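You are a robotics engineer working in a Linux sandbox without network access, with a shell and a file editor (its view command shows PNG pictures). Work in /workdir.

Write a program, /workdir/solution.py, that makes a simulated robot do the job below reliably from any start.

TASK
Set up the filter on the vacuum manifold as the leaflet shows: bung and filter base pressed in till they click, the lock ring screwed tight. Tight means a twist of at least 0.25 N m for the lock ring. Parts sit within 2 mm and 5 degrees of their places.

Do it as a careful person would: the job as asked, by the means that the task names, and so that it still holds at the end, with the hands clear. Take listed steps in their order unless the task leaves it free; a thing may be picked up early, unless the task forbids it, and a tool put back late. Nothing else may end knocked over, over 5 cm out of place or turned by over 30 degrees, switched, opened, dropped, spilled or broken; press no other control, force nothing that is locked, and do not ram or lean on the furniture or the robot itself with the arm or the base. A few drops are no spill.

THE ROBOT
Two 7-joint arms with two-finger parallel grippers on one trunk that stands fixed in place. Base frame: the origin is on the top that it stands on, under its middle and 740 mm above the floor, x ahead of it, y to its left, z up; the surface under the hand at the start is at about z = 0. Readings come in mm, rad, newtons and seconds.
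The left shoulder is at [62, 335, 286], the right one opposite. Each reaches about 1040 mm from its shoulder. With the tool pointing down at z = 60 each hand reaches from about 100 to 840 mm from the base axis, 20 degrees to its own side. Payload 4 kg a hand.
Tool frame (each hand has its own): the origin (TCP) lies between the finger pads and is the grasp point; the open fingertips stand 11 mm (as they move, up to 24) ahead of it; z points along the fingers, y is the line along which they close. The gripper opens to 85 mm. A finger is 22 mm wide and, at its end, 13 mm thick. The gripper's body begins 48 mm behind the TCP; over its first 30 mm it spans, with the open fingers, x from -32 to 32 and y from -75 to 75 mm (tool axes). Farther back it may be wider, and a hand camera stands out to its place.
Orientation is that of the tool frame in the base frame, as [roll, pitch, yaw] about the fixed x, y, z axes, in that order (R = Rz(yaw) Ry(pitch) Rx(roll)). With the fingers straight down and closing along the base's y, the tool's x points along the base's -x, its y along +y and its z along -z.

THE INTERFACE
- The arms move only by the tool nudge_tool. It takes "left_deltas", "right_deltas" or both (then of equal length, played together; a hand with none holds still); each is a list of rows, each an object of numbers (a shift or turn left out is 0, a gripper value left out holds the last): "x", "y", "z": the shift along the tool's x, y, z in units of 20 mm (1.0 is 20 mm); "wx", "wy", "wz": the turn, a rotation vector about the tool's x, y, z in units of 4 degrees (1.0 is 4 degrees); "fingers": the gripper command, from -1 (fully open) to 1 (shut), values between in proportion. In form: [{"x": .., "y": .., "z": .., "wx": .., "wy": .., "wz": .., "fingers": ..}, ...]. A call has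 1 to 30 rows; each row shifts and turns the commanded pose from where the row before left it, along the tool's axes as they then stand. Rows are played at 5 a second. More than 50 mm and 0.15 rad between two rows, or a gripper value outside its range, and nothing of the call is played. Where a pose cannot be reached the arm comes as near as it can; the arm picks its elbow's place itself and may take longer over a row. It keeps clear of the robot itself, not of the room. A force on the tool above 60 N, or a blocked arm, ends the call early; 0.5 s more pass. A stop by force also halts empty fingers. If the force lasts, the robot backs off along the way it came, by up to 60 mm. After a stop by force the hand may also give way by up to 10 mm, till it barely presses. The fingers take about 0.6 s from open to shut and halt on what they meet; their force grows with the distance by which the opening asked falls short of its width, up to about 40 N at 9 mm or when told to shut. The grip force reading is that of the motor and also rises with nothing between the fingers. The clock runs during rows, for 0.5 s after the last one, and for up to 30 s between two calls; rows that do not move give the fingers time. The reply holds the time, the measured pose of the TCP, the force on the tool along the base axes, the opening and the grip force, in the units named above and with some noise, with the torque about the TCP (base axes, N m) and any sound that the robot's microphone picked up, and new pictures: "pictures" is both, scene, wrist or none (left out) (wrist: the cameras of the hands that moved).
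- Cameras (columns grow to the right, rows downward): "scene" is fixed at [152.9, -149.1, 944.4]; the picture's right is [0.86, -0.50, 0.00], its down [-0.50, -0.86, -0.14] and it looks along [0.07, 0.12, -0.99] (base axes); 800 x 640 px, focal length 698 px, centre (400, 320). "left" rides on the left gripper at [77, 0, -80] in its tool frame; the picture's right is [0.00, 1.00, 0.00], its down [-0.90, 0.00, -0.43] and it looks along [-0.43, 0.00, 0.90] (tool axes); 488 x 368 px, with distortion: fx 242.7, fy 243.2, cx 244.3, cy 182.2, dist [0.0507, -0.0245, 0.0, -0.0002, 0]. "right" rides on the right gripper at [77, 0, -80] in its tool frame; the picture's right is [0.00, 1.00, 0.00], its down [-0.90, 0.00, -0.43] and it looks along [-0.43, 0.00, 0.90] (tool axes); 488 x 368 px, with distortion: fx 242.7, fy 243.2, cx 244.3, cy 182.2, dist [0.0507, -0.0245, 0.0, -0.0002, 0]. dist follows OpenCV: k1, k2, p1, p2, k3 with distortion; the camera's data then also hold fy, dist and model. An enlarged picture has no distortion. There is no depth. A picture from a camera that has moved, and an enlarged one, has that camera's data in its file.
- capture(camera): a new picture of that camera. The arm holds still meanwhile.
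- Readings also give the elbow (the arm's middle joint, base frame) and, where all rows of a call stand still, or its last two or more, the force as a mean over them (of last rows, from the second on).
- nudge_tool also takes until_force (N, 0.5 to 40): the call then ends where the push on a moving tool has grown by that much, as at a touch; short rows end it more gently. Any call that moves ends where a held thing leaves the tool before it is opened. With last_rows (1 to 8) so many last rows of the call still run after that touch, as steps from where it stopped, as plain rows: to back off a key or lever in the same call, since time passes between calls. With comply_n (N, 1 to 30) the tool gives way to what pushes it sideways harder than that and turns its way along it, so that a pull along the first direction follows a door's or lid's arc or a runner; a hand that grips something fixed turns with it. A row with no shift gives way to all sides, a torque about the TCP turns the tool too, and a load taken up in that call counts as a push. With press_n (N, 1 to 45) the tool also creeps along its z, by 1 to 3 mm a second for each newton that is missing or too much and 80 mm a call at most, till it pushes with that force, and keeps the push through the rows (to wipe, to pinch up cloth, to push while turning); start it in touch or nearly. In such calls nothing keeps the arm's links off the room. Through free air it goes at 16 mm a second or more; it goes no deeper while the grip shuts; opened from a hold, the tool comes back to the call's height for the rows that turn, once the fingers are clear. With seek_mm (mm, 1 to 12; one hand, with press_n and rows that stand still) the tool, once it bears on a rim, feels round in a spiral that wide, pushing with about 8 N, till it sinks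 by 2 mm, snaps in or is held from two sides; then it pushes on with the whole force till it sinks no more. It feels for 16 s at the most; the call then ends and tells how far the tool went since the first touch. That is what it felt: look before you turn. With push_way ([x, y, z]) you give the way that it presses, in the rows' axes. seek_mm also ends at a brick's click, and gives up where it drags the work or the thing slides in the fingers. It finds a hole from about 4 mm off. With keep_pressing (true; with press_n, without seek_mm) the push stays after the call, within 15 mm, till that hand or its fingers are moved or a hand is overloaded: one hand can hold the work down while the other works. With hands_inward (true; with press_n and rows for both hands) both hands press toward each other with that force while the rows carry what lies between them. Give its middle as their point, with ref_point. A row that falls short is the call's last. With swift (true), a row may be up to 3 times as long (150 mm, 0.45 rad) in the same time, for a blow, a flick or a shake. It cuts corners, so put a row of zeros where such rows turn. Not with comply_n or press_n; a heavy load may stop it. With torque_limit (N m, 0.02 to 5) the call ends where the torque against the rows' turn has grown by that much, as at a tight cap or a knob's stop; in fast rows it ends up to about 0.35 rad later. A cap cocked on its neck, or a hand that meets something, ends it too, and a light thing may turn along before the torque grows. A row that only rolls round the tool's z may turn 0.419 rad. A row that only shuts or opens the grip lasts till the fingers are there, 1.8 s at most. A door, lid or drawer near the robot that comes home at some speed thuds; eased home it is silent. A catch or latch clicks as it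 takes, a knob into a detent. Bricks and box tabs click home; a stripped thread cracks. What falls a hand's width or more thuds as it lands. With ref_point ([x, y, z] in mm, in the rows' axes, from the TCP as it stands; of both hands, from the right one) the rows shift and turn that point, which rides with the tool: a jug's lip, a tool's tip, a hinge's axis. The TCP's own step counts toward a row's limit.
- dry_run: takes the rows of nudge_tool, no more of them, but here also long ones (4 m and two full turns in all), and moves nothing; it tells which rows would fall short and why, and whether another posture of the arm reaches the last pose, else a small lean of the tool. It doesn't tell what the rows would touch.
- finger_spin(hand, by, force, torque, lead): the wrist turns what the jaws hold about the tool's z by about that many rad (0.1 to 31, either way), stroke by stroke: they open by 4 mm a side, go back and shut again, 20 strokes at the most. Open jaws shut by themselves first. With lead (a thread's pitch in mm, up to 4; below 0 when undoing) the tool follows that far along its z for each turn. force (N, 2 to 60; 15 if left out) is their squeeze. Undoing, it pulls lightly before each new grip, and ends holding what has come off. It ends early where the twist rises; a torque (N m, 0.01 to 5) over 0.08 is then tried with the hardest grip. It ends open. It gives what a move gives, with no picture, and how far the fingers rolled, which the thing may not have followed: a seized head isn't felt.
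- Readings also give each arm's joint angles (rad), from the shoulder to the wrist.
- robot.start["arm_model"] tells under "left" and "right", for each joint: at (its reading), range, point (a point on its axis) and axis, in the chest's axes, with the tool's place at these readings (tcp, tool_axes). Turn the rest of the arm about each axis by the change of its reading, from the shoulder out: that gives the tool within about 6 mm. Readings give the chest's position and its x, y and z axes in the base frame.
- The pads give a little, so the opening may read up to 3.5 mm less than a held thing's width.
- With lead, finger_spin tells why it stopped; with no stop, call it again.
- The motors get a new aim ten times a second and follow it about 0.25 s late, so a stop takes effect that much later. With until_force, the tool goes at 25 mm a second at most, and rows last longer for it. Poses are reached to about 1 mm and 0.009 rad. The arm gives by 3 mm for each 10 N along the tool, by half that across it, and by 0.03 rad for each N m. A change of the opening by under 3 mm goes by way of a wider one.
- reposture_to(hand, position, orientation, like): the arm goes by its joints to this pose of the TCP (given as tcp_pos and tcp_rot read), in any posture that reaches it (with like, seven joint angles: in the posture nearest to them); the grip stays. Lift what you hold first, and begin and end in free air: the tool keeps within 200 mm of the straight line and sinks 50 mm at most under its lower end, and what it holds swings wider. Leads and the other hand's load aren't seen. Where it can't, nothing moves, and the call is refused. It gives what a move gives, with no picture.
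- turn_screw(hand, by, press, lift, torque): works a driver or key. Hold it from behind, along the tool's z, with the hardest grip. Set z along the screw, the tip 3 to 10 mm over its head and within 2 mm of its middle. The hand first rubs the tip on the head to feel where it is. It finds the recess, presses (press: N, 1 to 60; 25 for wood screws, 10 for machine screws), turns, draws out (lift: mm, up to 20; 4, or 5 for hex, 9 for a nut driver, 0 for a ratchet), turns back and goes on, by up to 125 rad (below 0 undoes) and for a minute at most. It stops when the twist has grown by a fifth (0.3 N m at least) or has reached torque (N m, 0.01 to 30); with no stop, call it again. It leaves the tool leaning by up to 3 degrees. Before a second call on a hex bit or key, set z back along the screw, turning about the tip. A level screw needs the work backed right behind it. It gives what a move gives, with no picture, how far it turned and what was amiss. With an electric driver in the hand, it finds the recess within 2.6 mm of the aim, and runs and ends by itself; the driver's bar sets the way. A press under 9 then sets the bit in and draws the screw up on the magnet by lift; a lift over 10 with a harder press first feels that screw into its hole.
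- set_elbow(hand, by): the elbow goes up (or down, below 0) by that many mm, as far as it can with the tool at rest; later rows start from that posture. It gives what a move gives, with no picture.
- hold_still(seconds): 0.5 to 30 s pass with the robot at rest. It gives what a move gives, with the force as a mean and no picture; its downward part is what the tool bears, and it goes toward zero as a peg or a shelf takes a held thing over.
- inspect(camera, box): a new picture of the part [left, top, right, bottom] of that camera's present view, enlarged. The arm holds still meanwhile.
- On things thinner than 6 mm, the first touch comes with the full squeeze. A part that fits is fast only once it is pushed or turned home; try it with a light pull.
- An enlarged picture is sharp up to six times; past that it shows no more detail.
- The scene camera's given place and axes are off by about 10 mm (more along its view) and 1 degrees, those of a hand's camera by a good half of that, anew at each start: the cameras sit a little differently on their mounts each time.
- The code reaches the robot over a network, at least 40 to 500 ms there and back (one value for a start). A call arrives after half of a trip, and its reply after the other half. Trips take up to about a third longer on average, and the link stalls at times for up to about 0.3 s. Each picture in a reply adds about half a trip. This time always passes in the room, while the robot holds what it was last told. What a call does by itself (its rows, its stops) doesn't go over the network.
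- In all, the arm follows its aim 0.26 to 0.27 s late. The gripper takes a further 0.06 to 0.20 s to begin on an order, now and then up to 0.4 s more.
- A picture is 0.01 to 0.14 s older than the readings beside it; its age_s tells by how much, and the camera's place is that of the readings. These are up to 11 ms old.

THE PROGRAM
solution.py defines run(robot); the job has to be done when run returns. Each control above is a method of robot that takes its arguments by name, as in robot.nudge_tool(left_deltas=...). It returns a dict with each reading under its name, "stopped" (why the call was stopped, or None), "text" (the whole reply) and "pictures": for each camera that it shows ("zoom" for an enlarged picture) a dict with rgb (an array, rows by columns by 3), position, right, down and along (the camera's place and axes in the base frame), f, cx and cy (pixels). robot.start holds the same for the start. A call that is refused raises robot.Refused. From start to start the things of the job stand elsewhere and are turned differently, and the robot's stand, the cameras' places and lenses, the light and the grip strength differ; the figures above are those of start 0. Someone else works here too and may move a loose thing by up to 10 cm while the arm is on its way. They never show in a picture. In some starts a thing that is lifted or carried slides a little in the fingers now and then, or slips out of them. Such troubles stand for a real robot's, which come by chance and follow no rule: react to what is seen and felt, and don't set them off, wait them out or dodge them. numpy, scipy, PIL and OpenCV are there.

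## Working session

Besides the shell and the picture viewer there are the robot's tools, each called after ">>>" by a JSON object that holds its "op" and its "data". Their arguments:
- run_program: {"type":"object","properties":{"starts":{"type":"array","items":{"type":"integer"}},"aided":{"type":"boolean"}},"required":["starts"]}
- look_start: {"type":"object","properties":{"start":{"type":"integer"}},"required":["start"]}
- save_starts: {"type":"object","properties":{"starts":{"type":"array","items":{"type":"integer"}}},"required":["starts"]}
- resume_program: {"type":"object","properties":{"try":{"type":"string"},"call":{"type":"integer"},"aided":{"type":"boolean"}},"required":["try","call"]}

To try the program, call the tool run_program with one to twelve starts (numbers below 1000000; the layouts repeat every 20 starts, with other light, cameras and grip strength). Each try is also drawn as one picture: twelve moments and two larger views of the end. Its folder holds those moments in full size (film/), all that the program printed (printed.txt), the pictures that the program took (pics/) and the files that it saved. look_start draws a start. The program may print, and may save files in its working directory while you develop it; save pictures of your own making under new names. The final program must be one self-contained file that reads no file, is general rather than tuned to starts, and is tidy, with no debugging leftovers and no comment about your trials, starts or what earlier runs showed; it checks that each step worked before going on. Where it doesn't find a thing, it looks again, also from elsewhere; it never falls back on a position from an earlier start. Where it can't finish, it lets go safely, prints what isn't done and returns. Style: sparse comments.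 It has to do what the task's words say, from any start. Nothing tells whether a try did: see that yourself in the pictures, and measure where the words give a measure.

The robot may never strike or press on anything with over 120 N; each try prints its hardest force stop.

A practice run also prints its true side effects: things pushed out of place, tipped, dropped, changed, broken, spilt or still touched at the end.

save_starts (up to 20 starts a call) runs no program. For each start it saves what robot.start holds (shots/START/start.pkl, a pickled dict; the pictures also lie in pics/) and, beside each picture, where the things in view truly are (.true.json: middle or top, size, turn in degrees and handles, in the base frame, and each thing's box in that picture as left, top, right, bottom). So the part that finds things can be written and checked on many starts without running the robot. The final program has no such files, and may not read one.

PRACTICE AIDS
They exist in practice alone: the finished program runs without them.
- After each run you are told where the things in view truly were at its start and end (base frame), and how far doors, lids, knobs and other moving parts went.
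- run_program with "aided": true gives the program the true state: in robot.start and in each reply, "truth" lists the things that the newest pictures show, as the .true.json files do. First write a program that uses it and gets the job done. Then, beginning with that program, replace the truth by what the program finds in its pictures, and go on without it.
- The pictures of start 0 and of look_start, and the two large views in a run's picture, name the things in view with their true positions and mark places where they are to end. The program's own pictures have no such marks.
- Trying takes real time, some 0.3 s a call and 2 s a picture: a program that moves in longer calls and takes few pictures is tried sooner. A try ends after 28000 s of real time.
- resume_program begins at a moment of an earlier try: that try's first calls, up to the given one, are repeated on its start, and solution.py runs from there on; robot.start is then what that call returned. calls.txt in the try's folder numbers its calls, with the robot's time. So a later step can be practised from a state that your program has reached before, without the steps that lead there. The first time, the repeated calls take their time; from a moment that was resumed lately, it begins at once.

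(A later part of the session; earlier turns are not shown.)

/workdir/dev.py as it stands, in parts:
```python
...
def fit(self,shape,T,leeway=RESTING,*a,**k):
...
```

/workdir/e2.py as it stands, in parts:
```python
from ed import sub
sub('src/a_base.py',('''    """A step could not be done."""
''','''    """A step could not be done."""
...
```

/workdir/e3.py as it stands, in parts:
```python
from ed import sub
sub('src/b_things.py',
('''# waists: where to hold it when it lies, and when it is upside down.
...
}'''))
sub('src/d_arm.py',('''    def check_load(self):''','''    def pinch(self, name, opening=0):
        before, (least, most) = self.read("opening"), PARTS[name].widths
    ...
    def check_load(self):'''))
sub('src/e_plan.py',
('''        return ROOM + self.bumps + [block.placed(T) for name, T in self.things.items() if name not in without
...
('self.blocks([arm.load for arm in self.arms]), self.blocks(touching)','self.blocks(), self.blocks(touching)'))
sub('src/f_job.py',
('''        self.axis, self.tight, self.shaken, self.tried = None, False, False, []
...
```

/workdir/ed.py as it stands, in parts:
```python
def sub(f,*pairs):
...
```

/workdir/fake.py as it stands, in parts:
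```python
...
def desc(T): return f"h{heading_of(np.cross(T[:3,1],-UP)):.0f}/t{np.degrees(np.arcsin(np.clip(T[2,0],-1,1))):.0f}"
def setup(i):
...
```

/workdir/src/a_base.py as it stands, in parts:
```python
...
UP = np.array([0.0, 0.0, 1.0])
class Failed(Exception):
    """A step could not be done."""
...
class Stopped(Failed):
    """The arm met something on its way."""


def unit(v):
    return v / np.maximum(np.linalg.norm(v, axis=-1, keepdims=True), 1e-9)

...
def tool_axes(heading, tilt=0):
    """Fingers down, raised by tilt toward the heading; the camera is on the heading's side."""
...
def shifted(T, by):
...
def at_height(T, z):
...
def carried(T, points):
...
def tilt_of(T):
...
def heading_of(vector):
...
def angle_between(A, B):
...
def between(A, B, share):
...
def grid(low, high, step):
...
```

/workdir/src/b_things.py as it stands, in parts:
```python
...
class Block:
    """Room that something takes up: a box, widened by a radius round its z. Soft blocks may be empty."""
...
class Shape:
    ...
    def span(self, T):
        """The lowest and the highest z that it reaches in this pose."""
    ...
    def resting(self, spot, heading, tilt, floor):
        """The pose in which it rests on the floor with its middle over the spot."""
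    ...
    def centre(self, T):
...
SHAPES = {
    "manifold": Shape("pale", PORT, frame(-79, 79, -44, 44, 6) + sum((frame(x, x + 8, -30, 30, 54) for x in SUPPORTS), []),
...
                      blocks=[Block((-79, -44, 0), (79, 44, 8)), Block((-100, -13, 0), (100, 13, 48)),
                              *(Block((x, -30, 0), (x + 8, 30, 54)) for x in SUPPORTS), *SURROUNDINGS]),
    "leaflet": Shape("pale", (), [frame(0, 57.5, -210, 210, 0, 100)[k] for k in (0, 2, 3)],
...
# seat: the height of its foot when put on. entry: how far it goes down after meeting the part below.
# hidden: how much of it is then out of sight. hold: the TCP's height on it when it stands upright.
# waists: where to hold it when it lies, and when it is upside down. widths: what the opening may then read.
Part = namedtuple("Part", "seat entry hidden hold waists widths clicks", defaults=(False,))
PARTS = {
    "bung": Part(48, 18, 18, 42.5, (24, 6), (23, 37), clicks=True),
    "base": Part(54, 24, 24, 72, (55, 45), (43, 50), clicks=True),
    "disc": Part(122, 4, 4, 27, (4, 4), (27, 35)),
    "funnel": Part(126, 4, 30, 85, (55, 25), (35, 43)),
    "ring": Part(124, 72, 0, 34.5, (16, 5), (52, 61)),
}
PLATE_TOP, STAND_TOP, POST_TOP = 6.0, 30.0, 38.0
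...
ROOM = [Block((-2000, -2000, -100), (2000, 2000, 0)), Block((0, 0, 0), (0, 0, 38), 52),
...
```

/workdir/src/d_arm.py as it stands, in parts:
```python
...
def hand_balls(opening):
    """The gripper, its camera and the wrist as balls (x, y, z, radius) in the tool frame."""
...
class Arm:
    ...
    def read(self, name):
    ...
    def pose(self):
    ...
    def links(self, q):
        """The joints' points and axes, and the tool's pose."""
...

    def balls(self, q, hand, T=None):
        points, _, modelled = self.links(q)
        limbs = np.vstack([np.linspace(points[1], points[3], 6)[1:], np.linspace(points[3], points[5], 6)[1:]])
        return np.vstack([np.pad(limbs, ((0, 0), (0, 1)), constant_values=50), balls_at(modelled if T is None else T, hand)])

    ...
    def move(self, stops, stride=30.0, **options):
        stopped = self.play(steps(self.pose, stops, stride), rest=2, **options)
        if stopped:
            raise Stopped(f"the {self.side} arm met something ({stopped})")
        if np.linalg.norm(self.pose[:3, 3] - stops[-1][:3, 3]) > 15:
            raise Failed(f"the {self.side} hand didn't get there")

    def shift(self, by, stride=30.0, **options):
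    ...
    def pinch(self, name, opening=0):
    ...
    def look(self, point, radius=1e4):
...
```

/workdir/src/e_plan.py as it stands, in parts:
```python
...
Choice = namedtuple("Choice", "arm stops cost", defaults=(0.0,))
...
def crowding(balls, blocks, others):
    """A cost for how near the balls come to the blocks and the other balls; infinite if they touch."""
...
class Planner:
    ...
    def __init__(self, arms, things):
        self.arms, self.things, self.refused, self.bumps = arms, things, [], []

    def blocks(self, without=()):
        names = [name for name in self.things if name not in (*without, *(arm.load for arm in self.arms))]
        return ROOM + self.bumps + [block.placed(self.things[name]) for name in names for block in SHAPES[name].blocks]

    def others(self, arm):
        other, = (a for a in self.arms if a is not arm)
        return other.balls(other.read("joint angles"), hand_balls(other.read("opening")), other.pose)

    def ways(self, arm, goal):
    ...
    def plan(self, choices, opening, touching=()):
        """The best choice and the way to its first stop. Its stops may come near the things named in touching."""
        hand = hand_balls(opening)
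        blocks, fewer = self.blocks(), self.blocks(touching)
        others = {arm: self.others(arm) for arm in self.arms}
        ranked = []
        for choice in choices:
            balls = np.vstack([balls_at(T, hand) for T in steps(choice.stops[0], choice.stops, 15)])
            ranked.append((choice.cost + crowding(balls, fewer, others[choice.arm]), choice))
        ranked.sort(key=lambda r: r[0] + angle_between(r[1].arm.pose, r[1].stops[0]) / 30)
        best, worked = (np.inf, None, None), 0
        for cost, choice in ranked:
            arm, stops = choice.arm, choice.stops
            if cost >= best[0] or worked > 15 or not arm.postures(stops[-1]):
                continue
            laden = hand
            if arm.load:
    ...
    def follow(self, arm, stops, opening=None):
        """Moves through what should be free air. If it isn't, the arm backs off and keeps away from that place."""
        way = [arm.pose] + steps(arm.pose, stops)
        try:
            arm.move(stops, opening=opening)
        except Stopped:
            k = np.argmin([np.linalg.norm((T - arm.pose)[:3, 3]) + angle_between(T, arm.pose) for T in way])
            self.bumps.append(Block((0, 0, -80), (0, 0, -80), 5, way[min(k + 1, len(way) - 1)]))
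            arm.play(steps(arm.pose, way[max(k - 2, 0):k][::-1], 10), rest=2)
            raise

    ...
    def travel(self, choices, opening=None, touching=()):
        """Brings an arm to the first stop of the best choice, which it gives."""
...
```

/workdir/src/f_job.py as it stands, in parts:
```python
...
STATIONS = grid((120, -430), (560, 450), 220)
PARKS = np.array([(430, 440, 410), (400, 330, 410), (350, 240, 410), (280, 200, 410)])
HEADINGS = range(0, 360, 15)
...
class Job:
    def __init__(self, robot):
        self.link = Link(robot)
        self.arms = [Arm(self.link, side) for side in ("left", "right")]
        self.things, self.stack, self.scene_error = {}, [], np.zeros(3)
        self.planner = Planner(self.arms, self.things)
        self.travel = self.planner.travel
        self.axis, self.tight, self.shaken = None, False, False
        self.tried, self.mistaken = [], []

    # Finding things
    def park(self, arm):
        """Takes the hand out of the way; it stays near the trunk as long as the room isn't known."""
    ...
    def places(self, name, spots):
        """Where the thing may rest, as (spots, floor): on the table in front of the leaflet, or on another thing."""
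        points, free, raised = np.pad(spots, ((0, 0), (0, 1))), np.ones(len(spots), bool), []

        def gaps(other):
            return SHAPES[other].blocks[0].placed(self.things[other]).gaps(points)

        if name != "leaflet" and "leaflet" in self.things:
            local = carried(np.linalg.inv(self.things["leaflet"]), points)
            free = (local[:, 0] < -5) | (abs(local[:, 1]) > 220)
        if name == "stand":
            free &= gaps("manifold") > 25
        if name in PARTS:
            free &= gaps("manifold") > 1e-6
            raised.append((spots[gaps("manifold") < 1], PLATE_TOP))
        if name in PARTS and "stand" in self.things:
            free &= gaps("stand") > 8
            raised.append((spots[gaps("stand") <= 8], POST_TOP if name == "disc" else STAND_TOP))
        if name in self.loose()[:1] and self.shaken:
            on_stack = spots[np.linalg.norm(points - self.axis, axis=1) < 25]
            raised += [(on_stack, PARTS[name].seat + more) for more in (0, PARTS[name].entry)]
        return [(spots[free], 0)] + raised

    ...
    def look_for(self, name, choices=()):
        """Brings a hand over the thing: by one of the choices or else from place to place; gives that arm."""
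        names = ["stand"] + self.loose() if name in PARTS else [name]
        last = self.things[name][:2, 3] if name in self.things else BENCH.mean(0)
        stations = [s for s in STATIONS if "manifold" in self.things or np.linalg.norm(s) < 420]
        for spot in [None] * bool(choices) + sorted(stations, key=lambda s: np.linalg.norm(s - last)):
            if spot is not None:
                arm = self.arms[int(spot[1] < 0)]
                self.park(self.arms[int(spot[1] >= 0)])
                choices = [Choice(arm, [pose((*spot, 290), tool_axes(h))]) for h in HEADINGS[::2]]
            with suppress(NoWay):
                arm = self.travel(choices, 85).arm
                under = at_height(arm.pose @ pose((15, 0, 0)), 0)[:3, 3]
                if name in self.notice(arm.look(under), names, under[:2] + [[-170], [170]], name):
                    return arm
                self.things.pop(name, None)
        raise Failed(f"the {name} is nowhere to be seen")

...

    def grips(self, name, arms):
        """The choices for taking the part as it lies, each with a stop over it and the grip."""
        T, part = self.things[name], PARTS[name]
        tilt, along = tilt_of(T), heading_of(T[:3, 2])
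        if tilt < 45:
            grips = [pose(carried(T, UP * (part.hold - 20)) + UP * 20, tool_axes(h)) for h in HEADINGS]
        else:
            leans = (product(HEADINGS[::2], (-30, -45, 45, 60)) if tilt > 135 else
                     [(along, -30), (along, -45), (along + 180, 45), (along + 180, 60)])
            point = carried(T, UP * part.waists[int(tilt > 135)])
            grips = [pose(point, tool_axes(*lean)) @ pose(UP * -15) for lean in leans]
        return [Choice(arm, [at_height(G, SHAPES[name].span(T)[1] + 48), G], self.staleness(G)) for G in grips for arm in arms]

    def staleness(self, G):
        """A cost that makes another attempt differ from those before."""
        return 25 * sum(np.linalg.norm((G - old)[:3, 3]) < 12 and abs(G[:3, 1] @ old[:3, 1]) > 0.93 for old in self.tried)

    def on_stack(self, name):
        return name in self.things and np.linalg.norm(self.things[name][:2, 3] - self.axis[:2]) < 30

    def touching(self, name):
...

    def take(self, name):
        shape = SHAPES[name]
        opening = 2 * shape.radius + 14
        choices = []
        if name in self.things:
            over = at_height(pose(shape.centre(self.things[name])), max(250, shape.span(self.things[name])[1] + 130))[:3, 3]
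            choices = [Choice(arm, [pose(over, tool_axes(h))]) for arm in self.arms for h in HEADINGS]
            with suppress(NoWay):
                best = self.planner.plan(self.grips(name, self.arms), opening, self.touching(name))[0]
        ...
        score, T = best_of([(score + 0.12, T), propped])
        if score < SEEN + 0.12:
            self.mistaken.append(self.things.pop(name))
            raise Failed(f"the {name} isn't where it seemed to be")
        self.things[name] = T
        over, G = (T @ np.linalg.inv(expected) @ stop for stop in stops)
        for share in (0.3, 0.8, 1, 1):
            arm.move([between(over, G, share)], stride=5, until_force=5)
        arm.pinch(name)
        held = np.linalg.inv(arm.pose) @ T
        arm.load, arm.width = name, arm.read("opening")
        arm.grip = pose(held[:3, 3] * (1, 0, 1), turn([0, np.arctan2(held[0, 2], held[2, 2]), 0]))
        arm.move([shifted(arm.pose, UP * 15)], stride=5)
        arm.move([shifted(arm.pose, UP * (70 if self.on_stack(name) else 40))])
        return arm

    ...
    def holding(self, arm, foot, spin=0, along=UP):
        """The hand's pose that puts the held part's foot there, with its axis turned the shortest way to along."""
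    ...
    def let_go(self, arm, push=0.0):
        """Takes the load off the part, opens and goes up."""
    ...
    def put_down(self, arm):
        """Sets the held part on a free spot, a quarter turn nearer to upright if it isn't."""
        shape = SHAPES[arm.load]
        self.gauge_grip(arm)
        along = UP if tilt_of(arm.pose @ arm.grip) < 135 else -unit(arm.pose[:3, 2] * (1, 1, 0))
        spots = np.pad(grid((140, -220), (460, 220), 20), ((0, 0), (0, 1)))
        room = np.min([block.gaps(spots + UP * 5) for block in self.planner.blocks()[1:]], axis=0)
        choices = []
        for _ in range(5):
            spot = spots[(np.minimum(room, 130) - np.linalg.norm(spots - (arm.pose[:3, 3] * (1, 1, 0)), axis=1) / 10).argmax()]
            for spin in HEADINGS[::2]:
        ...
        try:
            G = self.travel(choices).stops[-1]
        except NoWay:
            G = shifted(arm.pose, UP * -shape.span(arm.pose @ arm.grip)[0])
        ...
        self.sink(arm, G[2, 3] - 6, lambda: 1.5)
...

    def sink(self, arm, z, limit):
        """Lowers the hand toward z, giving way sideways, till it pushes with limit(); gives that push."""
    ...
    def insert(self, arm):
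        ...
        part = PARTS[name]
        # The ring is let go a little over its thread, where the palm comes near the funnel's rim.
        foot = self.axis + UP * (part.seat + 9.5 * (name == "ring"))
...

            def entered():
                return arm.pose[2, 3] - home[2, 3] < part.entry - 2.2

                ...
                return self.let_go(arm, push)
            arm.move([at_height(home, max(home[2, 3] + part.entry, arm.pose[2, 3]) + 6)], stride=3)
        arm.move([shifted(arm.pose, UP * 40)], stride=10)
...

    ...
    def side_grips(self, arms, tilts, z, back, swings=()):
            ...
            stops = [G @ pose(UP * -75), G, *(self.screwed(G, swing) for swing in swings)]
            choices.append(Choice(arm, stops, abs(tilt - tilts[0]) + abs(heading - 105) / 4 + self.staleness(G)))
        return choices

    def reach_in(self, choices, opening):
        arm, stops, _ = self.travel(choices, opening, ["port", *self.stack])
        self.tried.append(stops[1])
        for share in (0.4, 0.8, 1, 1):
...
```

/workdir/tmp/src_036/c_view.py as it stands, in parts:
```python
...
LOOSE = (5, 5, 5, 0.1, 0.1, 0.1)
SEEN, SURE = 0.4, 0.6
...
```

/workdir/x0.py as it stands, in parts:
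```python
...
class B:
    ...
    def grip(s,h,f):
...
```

```bash
cd /workdir && grep -h 'search disc.*4\. *\]' runs/036_start20/log.txt | tail -2 | cut -c1-150; grep -h 'fit disc' runs/037_start21/log.txt | tail -1 | cut -c1-150; cat > e4.py <<'E'
from ed import sub
sub('src/a_base.py',('''    """The arm met something on its way."""''','''    """The arm met something on its way."""


class Short(Failed):
    """The arm couldn't follow its way to the end."""'''))
sub('src/b_things.py',
('''# hidden: how much of it is then out of sight. hold: the TCP's height on it when it stands upright.
# waists: where to hold it when it lies, and when it is upside down. widths: what the opening may then read.
Part = namedtuple("Part", "seat entry hidden hold waists widths clicks", defaults=(False,))
''','''# hidden: how much of it is then out of sight. waists: where the fingertips hold it when it stands upright, lies,
# or is upside down. widths: what the opening may then read. drop: how far short of its seat the hand has to stop.
Part = namedtuple("Part", "seat entry hidden waists widths drop clicks", defaults=(0, False))
'''),
('42.5, (24, 6), (23, 37)','(22.5, 24, 6), (23, 37)'),('72, (55, 45), (43, 50)','(52, 55, 45), (43, 50)'),
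('27, (4, 4), (27, 35))','(4.8, 4, 4), (27, 35), drop=2.5)'),('85, (55, 25), (35, 43)','(65, 55, 25), (35, 43)'),
('34.5, (16, 5), (52, 61))','(14.5, 16, 5), (52, 61), drop=9.5)'))
sub('src/d_arm.py',('''raise Failed(f"the {self.side} hand didn't get there")''','''raise Short(f"the {self.side} hand didn't get there")'''))
sub('src/e_plan.py',
('''        self.arms, self.things, self.refused, self.bumps = arms, things, [], []
''','''        self.arms, self.things, self.refused, self.tried = arms, things, [], []
        self.room = ROOM + [Block((0, 0, 0), (0, 0, 200), 58, pose(arm.points[1] * (1, 1, 0))) for arm in arms]
'''),
('return ROOM + self.bumps + [','return self.room + ['),
('self.bumps.append(','self.room.append('),
('''        other, = (a for a in self.arms if a is not arm)
        return other.balls(other.read("joint angles"), hand_balls(other.read("opening")), other.pose)
''','''        """The other arm, with the wide berth that the robot gives to its links."""
        other, = (a for a in self.arms if a is not arm)
        balls = other.balls(other.read("joint angles"), hand_balls(other.read("opening")), other.pose, girth=105)
        return np.vstack([balls, np.r_[other.points[1], 80]])

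    def staleness(self, T):
        """A cost that makes another attempt differ from those before."""
        return 40 * sum(np.linalg.norm((T - old)[:3, 3]) < 20 and angle_between(T, old) < 20 for old in self.tried)
'''),
('ranked.append((choice.cost + crowding(balls, fewer, others[choice.arm]), choice))','ranked.append((choice.cost + self.staleness(choice.stops[0]) + crowding(balls, fewer, others[choice.arm]), choice))'),
('''        except Stopped:
            k =''','''        except Short:
            self.tried += [stops[-1]] * 3
            raise
        except Stopped:
            k ='''))
sub('src/d_arm.py',('def balls(self, q, hand, T=None):','def balls(self, q, hand, T=None, girth=50):'),('constant_values=50)','constant_values=girth)'))
s=open('src/f_job.py').read()
def cut(a,b,new):
    global s
    i=s.index(a); j=s.index(b,i); s=s[:i]+new+s[j:]
cut('    def grips(self','    def on_stack','''    def grips(self, name, arms):
        """The choices for taking the part as it lies, each with a stop over it and the grip."""
        T, waists = self.things[name], PARTS[name].waists
        tilt, along = tilt_of(T), heading_of(T[:3, 2])
        if tilt < 45:
            # A leaning hand holds with the lower corners of its pads.
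            grips = [(pose(carried(T, UP * (waists[0] + abs(lean) / 25)), tool_axes(h, lean)) @ pose((8 * np.sign(lean), 0, -20)),
                      2 * abs(lean)) for h in HEADINGS for lean in (0, 25, -25, 45)]
        else:
            leans = ([(h, lean, 0) for h in HEADINGS[::2] for lean in (-30, -45, 45, 60)] if tilt > 135 else
                     [(along, -30, 0), (along, -45, 0), (along + 180, 45, 0), (along + 180, 60, 0)])
            leans += [(h, lean, 120) for h in (HEADINGS[::2] if tilt > 135 else (along, along + 180)) for lean in (0, 25)]
            point = carried(T, UP * waists[1 + int(tilt > 135)])
            grips = [(pose(point, tool_axes(h, lean)) @ pose(UP * -15), cost) for h, lean, cost in leans]
        return [Choice(arm, [at_height(G, SHAPES[name].span(T)[1] + 48), G], cost) for G, cost in grips for arm in arms]

''')
cut('    def take(self','        arm.pinch(name)','''    def go_over(self, name, opening):
        """Finds the part and brings a hand over it; gives that arm, its pose and the grip."""
        choices = []
        if name in self.things:
            T = self.things[name]
            over = at_height(pose(SHAPES[name].centre(T)), max(250, SHAPES[name].span(T)[1] + 130))[:3, 3]
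            choices = [Choice(arm, [pose(over, tool_axes(h)) @ pose((aside, 0, 0))], aside / 5)
                       for arm in self.arms for h in HEADINGS for aside in (0, 90)]
            with suppress(NoWay):
                best = self.planner.plan(self.grips(name, self.arms), opening, self.touching(name))[0]
                choices = [c._replace(cost=c.cost + angle_between(best.stops[0], c.stops[0]) / 5)
                           for c in choices if c.arm is best.arm]
        finder = self.look_for(name, choices)
        for arms in ([finder], self.arms):
            with suppress(NoWay):
                arm, stops, _ = self.travel(self.grips(name, arms), opening, self.touching(name))
                self.planner.tried.append(stops[0])
                return arm, *stops
            self.park(finder)
        self.mistaken.append(self.things.pop(name))
        raise Failed(f"the {name} can't be reached")

    def take(self, name):
        shape = SHAPES[name]
        arm, *stops = self.go_over(name, 2 * shape.radius + 14)
        expected = self.things[name]
        view = arm.look(shape.centre(expected), np.hypot(shape.radius, shape.height / 2) + 10)
        score, T = view.fit(shape, expected)
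        propped = view.fit(shape, view.fit(shape, T, LOOSE, 6)[1], LOOSE, 2)
        if propped[0] > score + 0.12:
            score, T = propped
        if score < SEEN:
            self.mistaken.append(self.things.pop(name))
            raise Failed(f"the {name} isn't where it seemed to be")
        self.things[name] = T
        over, G = (T @ np.linalg.inv(expected) @ stop for stop in stops)
        try:
            for share in (0.3, 0.8, 1, 1):
                arm.move([between(over, G, share)], stride=5, until_force=5)
        except Stopped:
            if arm.pose[2, 3] > G[2, 3] + 5:
                raise
            arm.shift(UP * 1.5)
''')
cut('        along = UP if tilt_of','        try:\n            G = self.travel','''        T = arm.pose @ arm.grip
        turns = [(UP if tilt_of(T) < 135 else -unit(arm.pose[:3, 2] * (1, 1, 0)), 0), (T[:3, 2], 150)]
        spots = np.pad(grid((140, -220), (460, 220), 20), ((0, 0), (0, 1)))
        room = np.min([block.gaps(spots + UP * 5) for block in self.planner.blocks()[1:]], axis=0)
        choices = []
        for _ in range(5):
            k = np.argmax(np.minimum(room, 130) - np.linalg.norm(spots - T[:3, 3] * (1, 1, 0), axis=1) / 10)
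            for spin, (along, cost) in product(HEADINGS[::2], turns):
                G = self.holding(arm, spots[k], spin, along)
                G = shifted(G, spots[k] - shape.centre(G @ arm.grip) * (1, 1, 0) - UP * shape.span(G @ arm.grip)[0])
                choices.append(Choice(arm, [shifted(G, UP * 90), G], cost + 0.2 * max(110 - room[k], 0)))
            room[np.linalg.norm(spots - spots[k], axis=1) < 70] = 0
''')
cut("        # The ring is let go a little","        homes =",'''        foot = self.axis + UP * (part.seat + part.drop)
''')
cut("\n            def entered():","            arm.move([at_height(home",'''
            def short():
                return arm.pose[2, 3] - home[2, 3]

            push = self.sink(arm, home[2, 3] - 1.5 - 3 * part.clicks, lambda: 8 if part.clicks and short() < 15 else 3.5)
            if short() < 5 and "snap" in self.link.sounds[heard:] if part.clicks else short() < 3:
                return self.let_go(arm, push)
''')
open('src/f_job.py','w').write(s)
sub('src/f_job.py',
('(430, 440, 410), (400, 330','(400, 540, 410), (400, 330'),
('''        self.axis, self.tight, self.shaken = None, False, False
        self.tried, self.mistaken = [], []
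''','''        self.axis, self.tight, self.shaken, self.mistaken = None, False, False, []
'''),
(' + self.staleness(G)))','))'),('self.tried.append(stops[1])','self.planner.tried.append(stops[0])'),
('arm.pose @ pose((15, 0, 0)), 0)','arm.pose @ pose((-15, 0, 0)), 0)'),
('''        def gaps(other):
            return SHAPES[other].blocks[0].placed''','''        def gaps(other, block=0):
            return SHAPES[other].blocks[block].placed'''),
('''            free &= gaps("manifold") > 1e-6
            raised.append((spots[gaps("manifold") < 1], PLATE_TOP))
''','''            free &= gaps("manifold", 1) > SHAPES[name].radius - 8
            raised.append((spots[free & (gaps("manifold") < 1)], PLATE_TOP))
            free &= gaps("manifold") > 1e-6
'''),
('"""Sets the held part on a free spot, a quarter turn nearer to upright if it isn\'t."""','"""Sets the held part on a free spot; if it isn\'t upright, a quarter turn nearer to that where the hand can."""'),
)
E
python3 e4.py; python3 build.py dev
cat > t22.py <<'E'
from fake import *
# grips near awkward places
import itertools
for i,name,spot,tilt,head,floor in eval(sys.argv[1]):
    r,j=setup(i); t=time.time()
    for a in j.arms: j.park(a)
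    for n in PARTS:
        if n==name: break
        j.things[n]=pose(j.axis+UP*PARTS[n].seat); j.stack.append(n)
    spot=np.array(spot,float) if len(spot)==2 else carried(j.things['manifold'],np.array(spot,float))[:2]
    j.things[name]=SHAPES[name].resting(spot,head,tilt,floor)
    try:
        c,w=j.planner.plan(j.grips(name,j.arms),2*SHAPES[name].radius+14,j.touching(name)); out=f'{c.arm.side} {desc(c.stops[1])} cost {c.cost}'
    except Failed as e: out='NO'
    print(i,name,spot.round(),tilt,head,out,'parks',[a.pose[:2,3].round() for a in j.arms],f'{time.time()-t:.0f}s',flush=True)
E
(OMP_NUM_THREADS=1 python3 t22.py "[(5,'funnel',(110,218),0,0,0),(4,'funnel',(122,208),0,0,0),(4,'ring',(110,230),0,0,0),(4,'disc',(100,-230),0,0,0),(1,'disc',(0,30,0),0,0,6),(1,'disc',(30,-30,0),0,0,6),(1,'disc',(30,30,0),0,0,6),(1,'disc',(0,-40,0),0,0,6),(1,'ring',(0,-45,0),0,0,6),(1,'ring',(0,75,0),0,0,0),(1,'ring',(0,-75,0),0,0,0),(1,'bung',(0,-35,0),0,0,6),(1,'bung',(0,35,0),77,90,6)]" > tmp/o1.txt & OMP_NUM_THREADS=1 python3 t22.py "[(1,'funnel',(0,s*d,0),92.6,h,0) for s in (-1,1) for d,h in ((66,90),(66,-90),(90,0),(90,180))]+[(1,'base',(0,s*d,0),90,h,0) for s in (-1,1) for d,h in ((68,90),(85,0),(85,180))]" > tmp/o2.txt; wait); cat tmp/o1.txt tmp/o2.txt | cut -c1-150
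```

```text
[128 295s cpu66]    search disc 0.78 [480.18 205.     4.  ] tilt 0 0.5s ([482.0, 204.0, 4.0], 0)
[130 304s cpu71]    search disc 0.82 [482.04 205.04   4.  ] tilt 0 0.3s ([482.0, 204.0, 4.0], 0)
[169 389s cpu107]    fit disc 0.30 [350.04  69.89 130.82] moved [ 0.02 -0.02 -5.18] tilt 0.1 ([350.0, 70.0, 126.0], 0)
5 funnel [110. 218.] 0 0 right h-30/t-25 cost 50 parks [array([400., 540.]), array([ 350., -240.])] 4s
4 funnel [122. 208.] 0 0 right h-15/t0 cost 0 parks [array([400., 540.]), array([ 400., -540.])] 6s
4 ring [110. 230.] 0 0 right h-75/t-25 cost 50 parks [array([400., 540.]), array([ 400., -540.])] 4s
4 disc [ 100. -230.] 0 0 left h75/t-25 cost 50 parks [array([400., 540.]), array([ 400., -540.])] 5s
1 disc [381.  69.] 0 0 NO parks [array([400., 540.]), array([ 400., -540.])] 1s
1 disc [321.  40.] 0 0 NO parks [array([400., 540.]), array([ 400., -540.])] 2s
1 disc [381.  39.] 0 0 NO parks [array([400., 540.]), array([ 400., -540.])] 2s
1 disc [311.  70.] 0 0 right h180/t-25 cost 50 parks [array([400., 540.]), array([ 400., -540.])] 5s
1 ring [306.  70.] 0 0 right h180/t-25 cost 50 parks [array([400., 540.]), array([ 400., -540.])] 6s
1 ring [426.  68.] 0 0 left h150/t25 cost 50 parks [array([400., 540.]), array([ 400., -540.])] 4s
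1 ring [276.  70.] 0 0 right h180/t-25 cost 50 parks [array([400., 540.]), array([ 400., -540.])] 4s
1 bung [316.  70.] 0 0 left h0/t0 cost 0 parks [array([400., 540.]), array([ 400., -540.])] 4s
1 bung [386.  69.] 77 90 NO parks [array([400., 540.]), array([ 400., -540.])] 2s
1 funnel [285.  70.] 92.6 90 NO parks [array([400., 540.]), array([ 400., -540.])] 2s
1 funnel [285.  70.] 92.6 -90 NO parks [array([400., 540.]), array([ 400., -540.])] 2s
1 funnel [261.  70.] 92.6 0 right h0/t25 cost 120 parks [array([400., 540.]), array([ 400., -540.])] 3s
1 funnel [261.  70.] 92.6 180 right h180/t-30 cost 0 parks [array([400., 540.]), array([ 400., -540.])] 2s
1 funnel [417.  69.] 92.6 90 NO parks [array([400., 540.]), array([ 400., -540.])] 1s
1 funnel [417.  69.] 92.6 -90 NO parks [array([400., 540.]), array([ 400., -540.])] 1s
1 funnel [441.  68.] 92.6 0 NO parks [array([400., 540.]), array([ 400., -540.])] 1s
1 funnel [441.  68.] 92.6 180 NO parks [array([400., 540.]), array([ 400., -540.])] 1s
1 base [283.  70.] 90 90 NO parks [array([400., 540.]), array([ 400., -540.])] 1s
1 base [266.  70.] 90 0 right h180/t0 cost 120 parks [array([400., 540.]), array([ 400., -540.])] 3s
1 base [266.  70.] 90 180 right h180/t-30 cost 0 parks [array([400., 540.]), array([ 400., -540.])] 2s
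1 base [419.  69.] 90 90 NO parks [array([400., 540.]), array([ 400., -540.])] 2s
1 base [436.  68.] 90 0 left h180/t0 cost 120 parks [array([400., 540.]), array([ 400., -540.])] 2s
1 base [436.  68.] 90 180 left h180/t0 cost 120 parks [array([400., 540.]), array([ 400., -540.])] 2s
```

```bash
cd /workdir && ls && wc -l src/*.py dev.py solution.py && ls runs | tail -12
```

```text
build.py
dev.py
e1.py
e2.py
e3.py
e4.py
ed.py
fake.py
lg.sh
meas.py
mont.py
pics
runs
shots
solution.py
src
start0
t10.py
t11.py
t12.py
t13.py
t14.py
t15.py
t16.py
t17.py
t18.py
t19.py
t2.py
t20.py
t21.py
t22.py
t3.py
t4.py
t5.py
t6.py
t7.py
t8.py
t9.py
t_kin.py
tmp
tv.py
x0.py
x1.py
x2.py
   107 src/a_base.py
   137 src/b_things.py
   130 src/c_view.py
   159 src/d_arm.py
   148 src/e_plan.py
   504 src/f_job.py
    91 dev.py
  1277 solution.py
  2553 total
035_start20
035_start36
036_start20
036_start25
036_start26
036_start36
037_start21
037_start24
037_start25
037_start26
037_start27
037_start39
```

```bash
cd /workdir && cat src/a_base.py src/b_things.py
```

```text
"""Sets up the vacuum filter: bung, base, disc, funnel and lock ring, in the leaflet's order.

Lengths are in mm, forces in N, headings and tilts in degrees. Poses are 4 x 4 matrices.
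"""
from collections import namedtuple
from contextlib import suppress
from itertools import product

import cv2
import numpy as np
from scipy.optimize import least_squares
from scipy.spatial.distance import cdist
from scipy.spatial.transform import Rotation

UP = np.array([0.0, 0.0, 1.0])


class Failed(Exception):
    """A step could not be done."""


class NoWay(Failed):
    """The arm has no free way to go where it should."""


class Stopped(Failed):
    """The arm met something on its way."""


class Short(Failed):
    """The arm couldn't follow its way to the end."""


def unit(v):
    return v / np.maximum(np.linalg.norm(v, axis=-1, keepdims=True), 1e-9)


def ramp(x, low, high):
    return np.clip((x - low) / (high - low), 0, 1)


def turn(vector):
    return cv2.Rodrigues(np.asarray(vector, float))[0]


def turn_of(matrix):
    return Rotation.from_matrix(matrix).as_rotvec()


def pose(place, axes=np.eye(3)):
    T = np.eye(4)
    T[:3, :3], T[:3, 3] = axes, place
    return T


def leaning(heading, tilt=0):
    """Axes whose z leans by tilt from the vertical toward the heading."""
    return turn(UP * np.radians(heading)) @ turn([0, np.radians(tilt), 0])


def tool_axes(heading, tilt=0):
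    """Fingers down, raised by tilt toward the heading; the camera is on the heading's side."""
    return leaning(heading, -tilt) @ np.diag([1.0, -1.0, -1.0])


def shifted(T, by):
    return pose(T[:3, 3] + by, T[:3, :3])


def at_height(T, z):
    return shifted(T, UP * (z - T[2, 3]))


def carried(T, points):
    return points @ T[:3, :3].T + T[:3, 3]


def tilt_of(T):
    return np.degrees(np.arccos(np.clip(T[2, 2], -1, 1)))


def heading_of(vector):
    return np.degrees(np.arctan2(vector[1], vector[0]))


def angle_between(A, B):
    return np.degrees(np.linalg.norm(turn_of(B[:3, :3] @ A[:3, :3].T)))


def between(A, B, share):
    swing = turn(share * turn_of(B[:3, :3] @ A[:3, :3].T))
    return pose(A[:3, 3] + share * (B[:3, 3] - A[:3, 3]), swing @ A[:3, :3])


def steps(start, stops, stride=30.0, swing=7.0):
    """The poses on straight ways from start through the stops."""
    way = []
    for stop in stops:
        length = np.linalg.norm(stop[:3, 3] - start[:3, 3])
        count = int(np.ceil(max(length / stride, angle_between(start, stop) / swing, 1e-3)))
        way += [between(start, stop, k / count) for k in range(1, count + 1)]
        start = stop
    return way


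def grid(low, high, step):
    return np.array(list(product(*(np.arange(a, b + 1e-6, step) for a, b in zip(low, high)))))


# ---------------------------------------------------------------- the things

class Block:
    """Room that something takes up: a box, widened by a radius round its z. Soft blocks may be empty."""

    def __init__(self, low, high, radius=0.0, T=np.eye(4), soft=False):
        self.low, self.high, self.radius, self.T, self.soft = np.array(low), np.array(high), radius, T, soft

    def placed(self, T):
        return Block(self.low, self.high, self.radius, T @ self.T, self.soft)

    def gaps(self, points):
        local = (points - self.T[:3, 3]) @ self.T[:3, :3]
        out = np.maximum(self.low - local, local - self.high)
        level = np.linalg.norm(np.maximum(out[:, :2], 0), axis=1) + np.minimum(out[:, :2].max(1), 0) - self.radius
        return np.hypot(np.maximum(level, 0), np.maximum(out[:, 2], 0)) + np.minimum(np.maximum(level, out[:, 2]), 0)


def frame(x0, x1, y0, y1, z0, z1=None):
    z1 = z0 if z1 is None else z1
    corners = np.array([[x0, y0, z0], [x1, y0, z1], [x1, y1, z1], [x0, y1, z0]], float)
    return list(zip(corners, np.roll(corners, -1, 0)))


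class Shape:
    """A thing's look: a profile (radius, height) turned about z, straight edges, and where its paint is and isn't."""

    def __init__(self, paint, profile=(), edges=(), painted=(), bare=(), blocks=(), tilts=(0,), turns=(0,), spacing=2.5):
        self.paint, self.edges, self.tilts, self.turns, self.spacing = paint, edges, tilts, turns, spacing
        self.profile = np.array(profile, float).reshape(-1, 2)
        self.painted, self.bare = (np.array(points, float).reshape(-1, 3) for points in (painted, bare))
        self.radius, self.height = self.profile.max(0, initial=0)
        self.middle = UP * self.height / 2
        self.blocks = blocks or [Block((0, 0, 0), (0, 0, self.height), self.radius)]
        self.solid = np.zeros((1000, 400), np.uint8)
        if len(profile) > 2 and paint != "glass":
            cv2.fillPoly(self.solid, [np.rint(self.profile * 10).astype(np.int32) + [0, 20]], 1)
            self.solid = cv2.erode(self.solid, np.ones((5, 5), np.uint8))

    def above(self, z):
        profile, shown = np.maximum(self.profile, (0, z)), self.profile[:, 1] > z
        return Shape(self.paint, profile[shown | np.roll(shown, 1) | np.roll(shown, -1)], spacing=self.spacing)

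    def span(self, T):
        """The lowest and the highest z that it reaches in this pose."""
        middle, spread = T[2, 3] + self.profile[:, 1] * T[2, 2], self.profile[:, 0] * np.hypot(*T[:2, 2])
        return (middle - spread).min(initial=1e4), (middle + spread).max(initial=0)

    def resting(self, spot, heading, tilt, floor):
        """The pose in which it rests on the floor with its middle over the spot."""
        axes = leaning(heading, tilt)
        drop = -self.span(pose((0, 0, 0), axes))[0] if tilt else 0
        return pose([*(spot - (axes @ self.middle)[:2]), floor + drop], axes)

    def centre(self, T):
        return carried(T, self.middle)

    def in_sight(self, points, eye):
        if not self.solid.any():
            return np.ones(len(points), bool)
        x, y, z = np.float32(points.T[..., None] + unit(eye - points).T[..., None] * np.arange(1, 45) ** 1.5 / 3) * 10
        return ~cv2.remap(self.solid, cv2.magnitude(x, y), z + 20, cv2.INTER_NEAREST).any(1)

    def outline(self, T, eye):
        """Points on the edges that the eye sees, their directions, and points on the painted faces."""
        eye = carried(np.linalg.inv(T), eye)
        points, ways, faces, lines = [], [], [self.painted], list(self.edges)
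        for (r, z), (r1, z1) in zip(self.profile, np.roll(self.profile, -1, 0)):
            a = np.linspace(0, 2 * np.pi, int(2 * np.pi * r / self.spacing), endpoint=False)
            out = np.column_stack([np.cos(a), np.sin(a), 0 * a])
            points.append(out * r + UP * z)
            ways.append(out[:, [1, 0, 2]] * (-1, 1, 0))
            if abs(r1 - r) + abs(z1 - z) > 2.5 and not len(self.painted):
                faces.append(out[::2] * (r + r1) / 2 + UP * (z + z1) / 2)
            if z1 - z > 3:
                cosine = (r + (eye[2] - z) * (r1 - r) / (z1 - z)) / max(np.hypot(*eye[:2]), 1e-6)
                for side in (-1, 1) if abs(cosine) < 1 else ():
                    a = np.arctan2(eye[1], eye[0]) + side * np.arccos(cosine)
                    out = np.array([np.cos(a), np.sin(a), 0])
                    lines.append((out * r + UP * z, out * r1 + UP * z1))
        for a, b in lines:
            count = max(1, int(np.linalg.norm(b - a) / self.spacing))
            points.append(a + (b - a) * ((np.arange(count) + 0.5) / count)[:, None])
            ways.append(np.tile(unit(b - a), (count, 1)))
        points, ways, faces = np.vstack(points), np.vstack(ways), np.vstack(faces)
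        seen = self.in_sight(points, eye)
        return carried(T, points[seen]), ways[seen] @ T[:3, :3].T, carried(T, faces[self.in_sight(faces, eye)])


PORT_TOP = 66.0
PORT = [(16.95, PORT_TOP), (14.2, PORT_TOP)]
SUPPORTS = (-59, 51)
# The manifold's y points to the wall behind it. Other work may take up the bench on either side.
SURROUNDINGS = [Block((-2000, 385, -100), (2000, 2000, 2000)),
                *(Block((x, -2000, -100), (x + 1000, 2000, z), soft=True)
                  for far, z in ((285, 110), (440, 270)) for x in (far, -far - 1000))]
SHAPES = {
    "manifold": Shape("pale", PORT, frame(-79, 79, -44, 44, 6) + sum((frame(x, x + 8, -30, 30, 54) for x in SUPPORTS), []),
                      painted=grid((-36, -36, 6), (36, 36, 6), 18), turns=range(-180, 0, 4), spacing=5,
                      blocks=[Block((-79, -44, 0), (79, 44, 8)), Block((-100, -13, 0), (100, 13, 48)),
                              *(Block((x, -30, 0), (x + 8, 30, 54)) for x in SUPPORTS), *SURROUNDINGS]),
    "leaflet": Shape("pale", (), [frame(0, 57.5, -210, 210, 0, 100)[k] for k in (0, 2, 3)],
                     painted=grid((6, -190, 10), (6, 190, 10), 20),
                     bare=grid((-12, -190, 0), (-12, 190, 0), 20), turns=range(-90, 91, 3), spacing=8,
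                     blocks=[Block((0, -210, -100), (150, 210, 306), T=pose((0, 0, 0), leaning(0, 30)))]),
    "stand": Shape("white", (), frame(-65.5, 65.5, -30.5, 30.5, 30), painted=grid((-60, -24, 30), (60, 24, 30), 24),
                   blocks=[Block((-65, -30, 0), (65, 30, 32))], turns=range(0, 180, 4), spacing=5),
    "port": Shape("pale", PORT, spacing=1.2),
    "bung": Shape("red", [(12, 0), (13.5, 3), (13.5, 18), (16.95, 18), (16.95, 30), (6.5, 30), (5.3, 28.8), (5.3, 0)],
                  tilts=(0, 180, 77), spacing=2),
    "base": Shape("white", [(5, 0), (5, 22), (23.45, 36), (23.45, 72), (17.1, 72), (16.5, 68), (2.85, 68), (2.85, 0)],
                  tilts=(0, 180, 90)),
    "disc": Shape("yellow", [(15.9, 0.8), (15.9, 7), (15.2, 8), (0, 8), (0, 0.8)], spacing=2),
    "funnel": Shape("glass", [(23.3, 0.3), (23.3, 4), (19.55, 4), (19.55, 85), (16.5, 85), (16.5, 1.2)],
                    tilts=(0, 180, 92.6), spacing=3),
    "ring": Shape("blue", [(28.7, 0), (28.7, 21), (20.2, 21), (20.2, 15), (24.2, 15), (24.2, 0)], tilts=(0, 180, 90)),
}

# seat: the height of its foot when put on. entry: how far it goes down after meeting the part below.
# hidden: how much of it is then out of sight. waists: where the fingertips hold it when it stands upright, lies,
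# or is upside down. widths: what the opening may then read. drop: how far short of its seat the hand has to stop.
Part = namedtuple("Part", "seat entry hidden waists widths drop clicks", defaults=(0, False))
PARTS = {
    "bung": Part(48, 18, 18, (22.5, 24, 6), (23, 37), clicks=True),
    "base": Part(54, 24, 24, (52, 55, 45), (43, 50), clicks=True),
    "disc": Part(122, 4, 4, (4.8, 4, 4), (27, 35), drop=2.5),
    "funnel": Part(126, 4, 30, (65, 55, 25), (35, 43)),
    "ring": Part(124, 72, 0, (14.5, 16, 5), (52, 61), drop=9.5),
}
PLATE_TOP, STAND_TOP, POST_TOP = 6.0, 30.0, 38.0
RING_HOME, PITCH, TWIST = 115.0, 3.0, 0.38

# The table and the robot's own stand.
ROOM = [Block((-2000, -2000, -100), (2000, 2000, 0)), Block((0, 0, 0), (0, 0, 38), 52),
        Block((-100, -26, 0), (70, 26, 106)), Block((-60, 0, 0), (0, 0, 1000), 22)]
```

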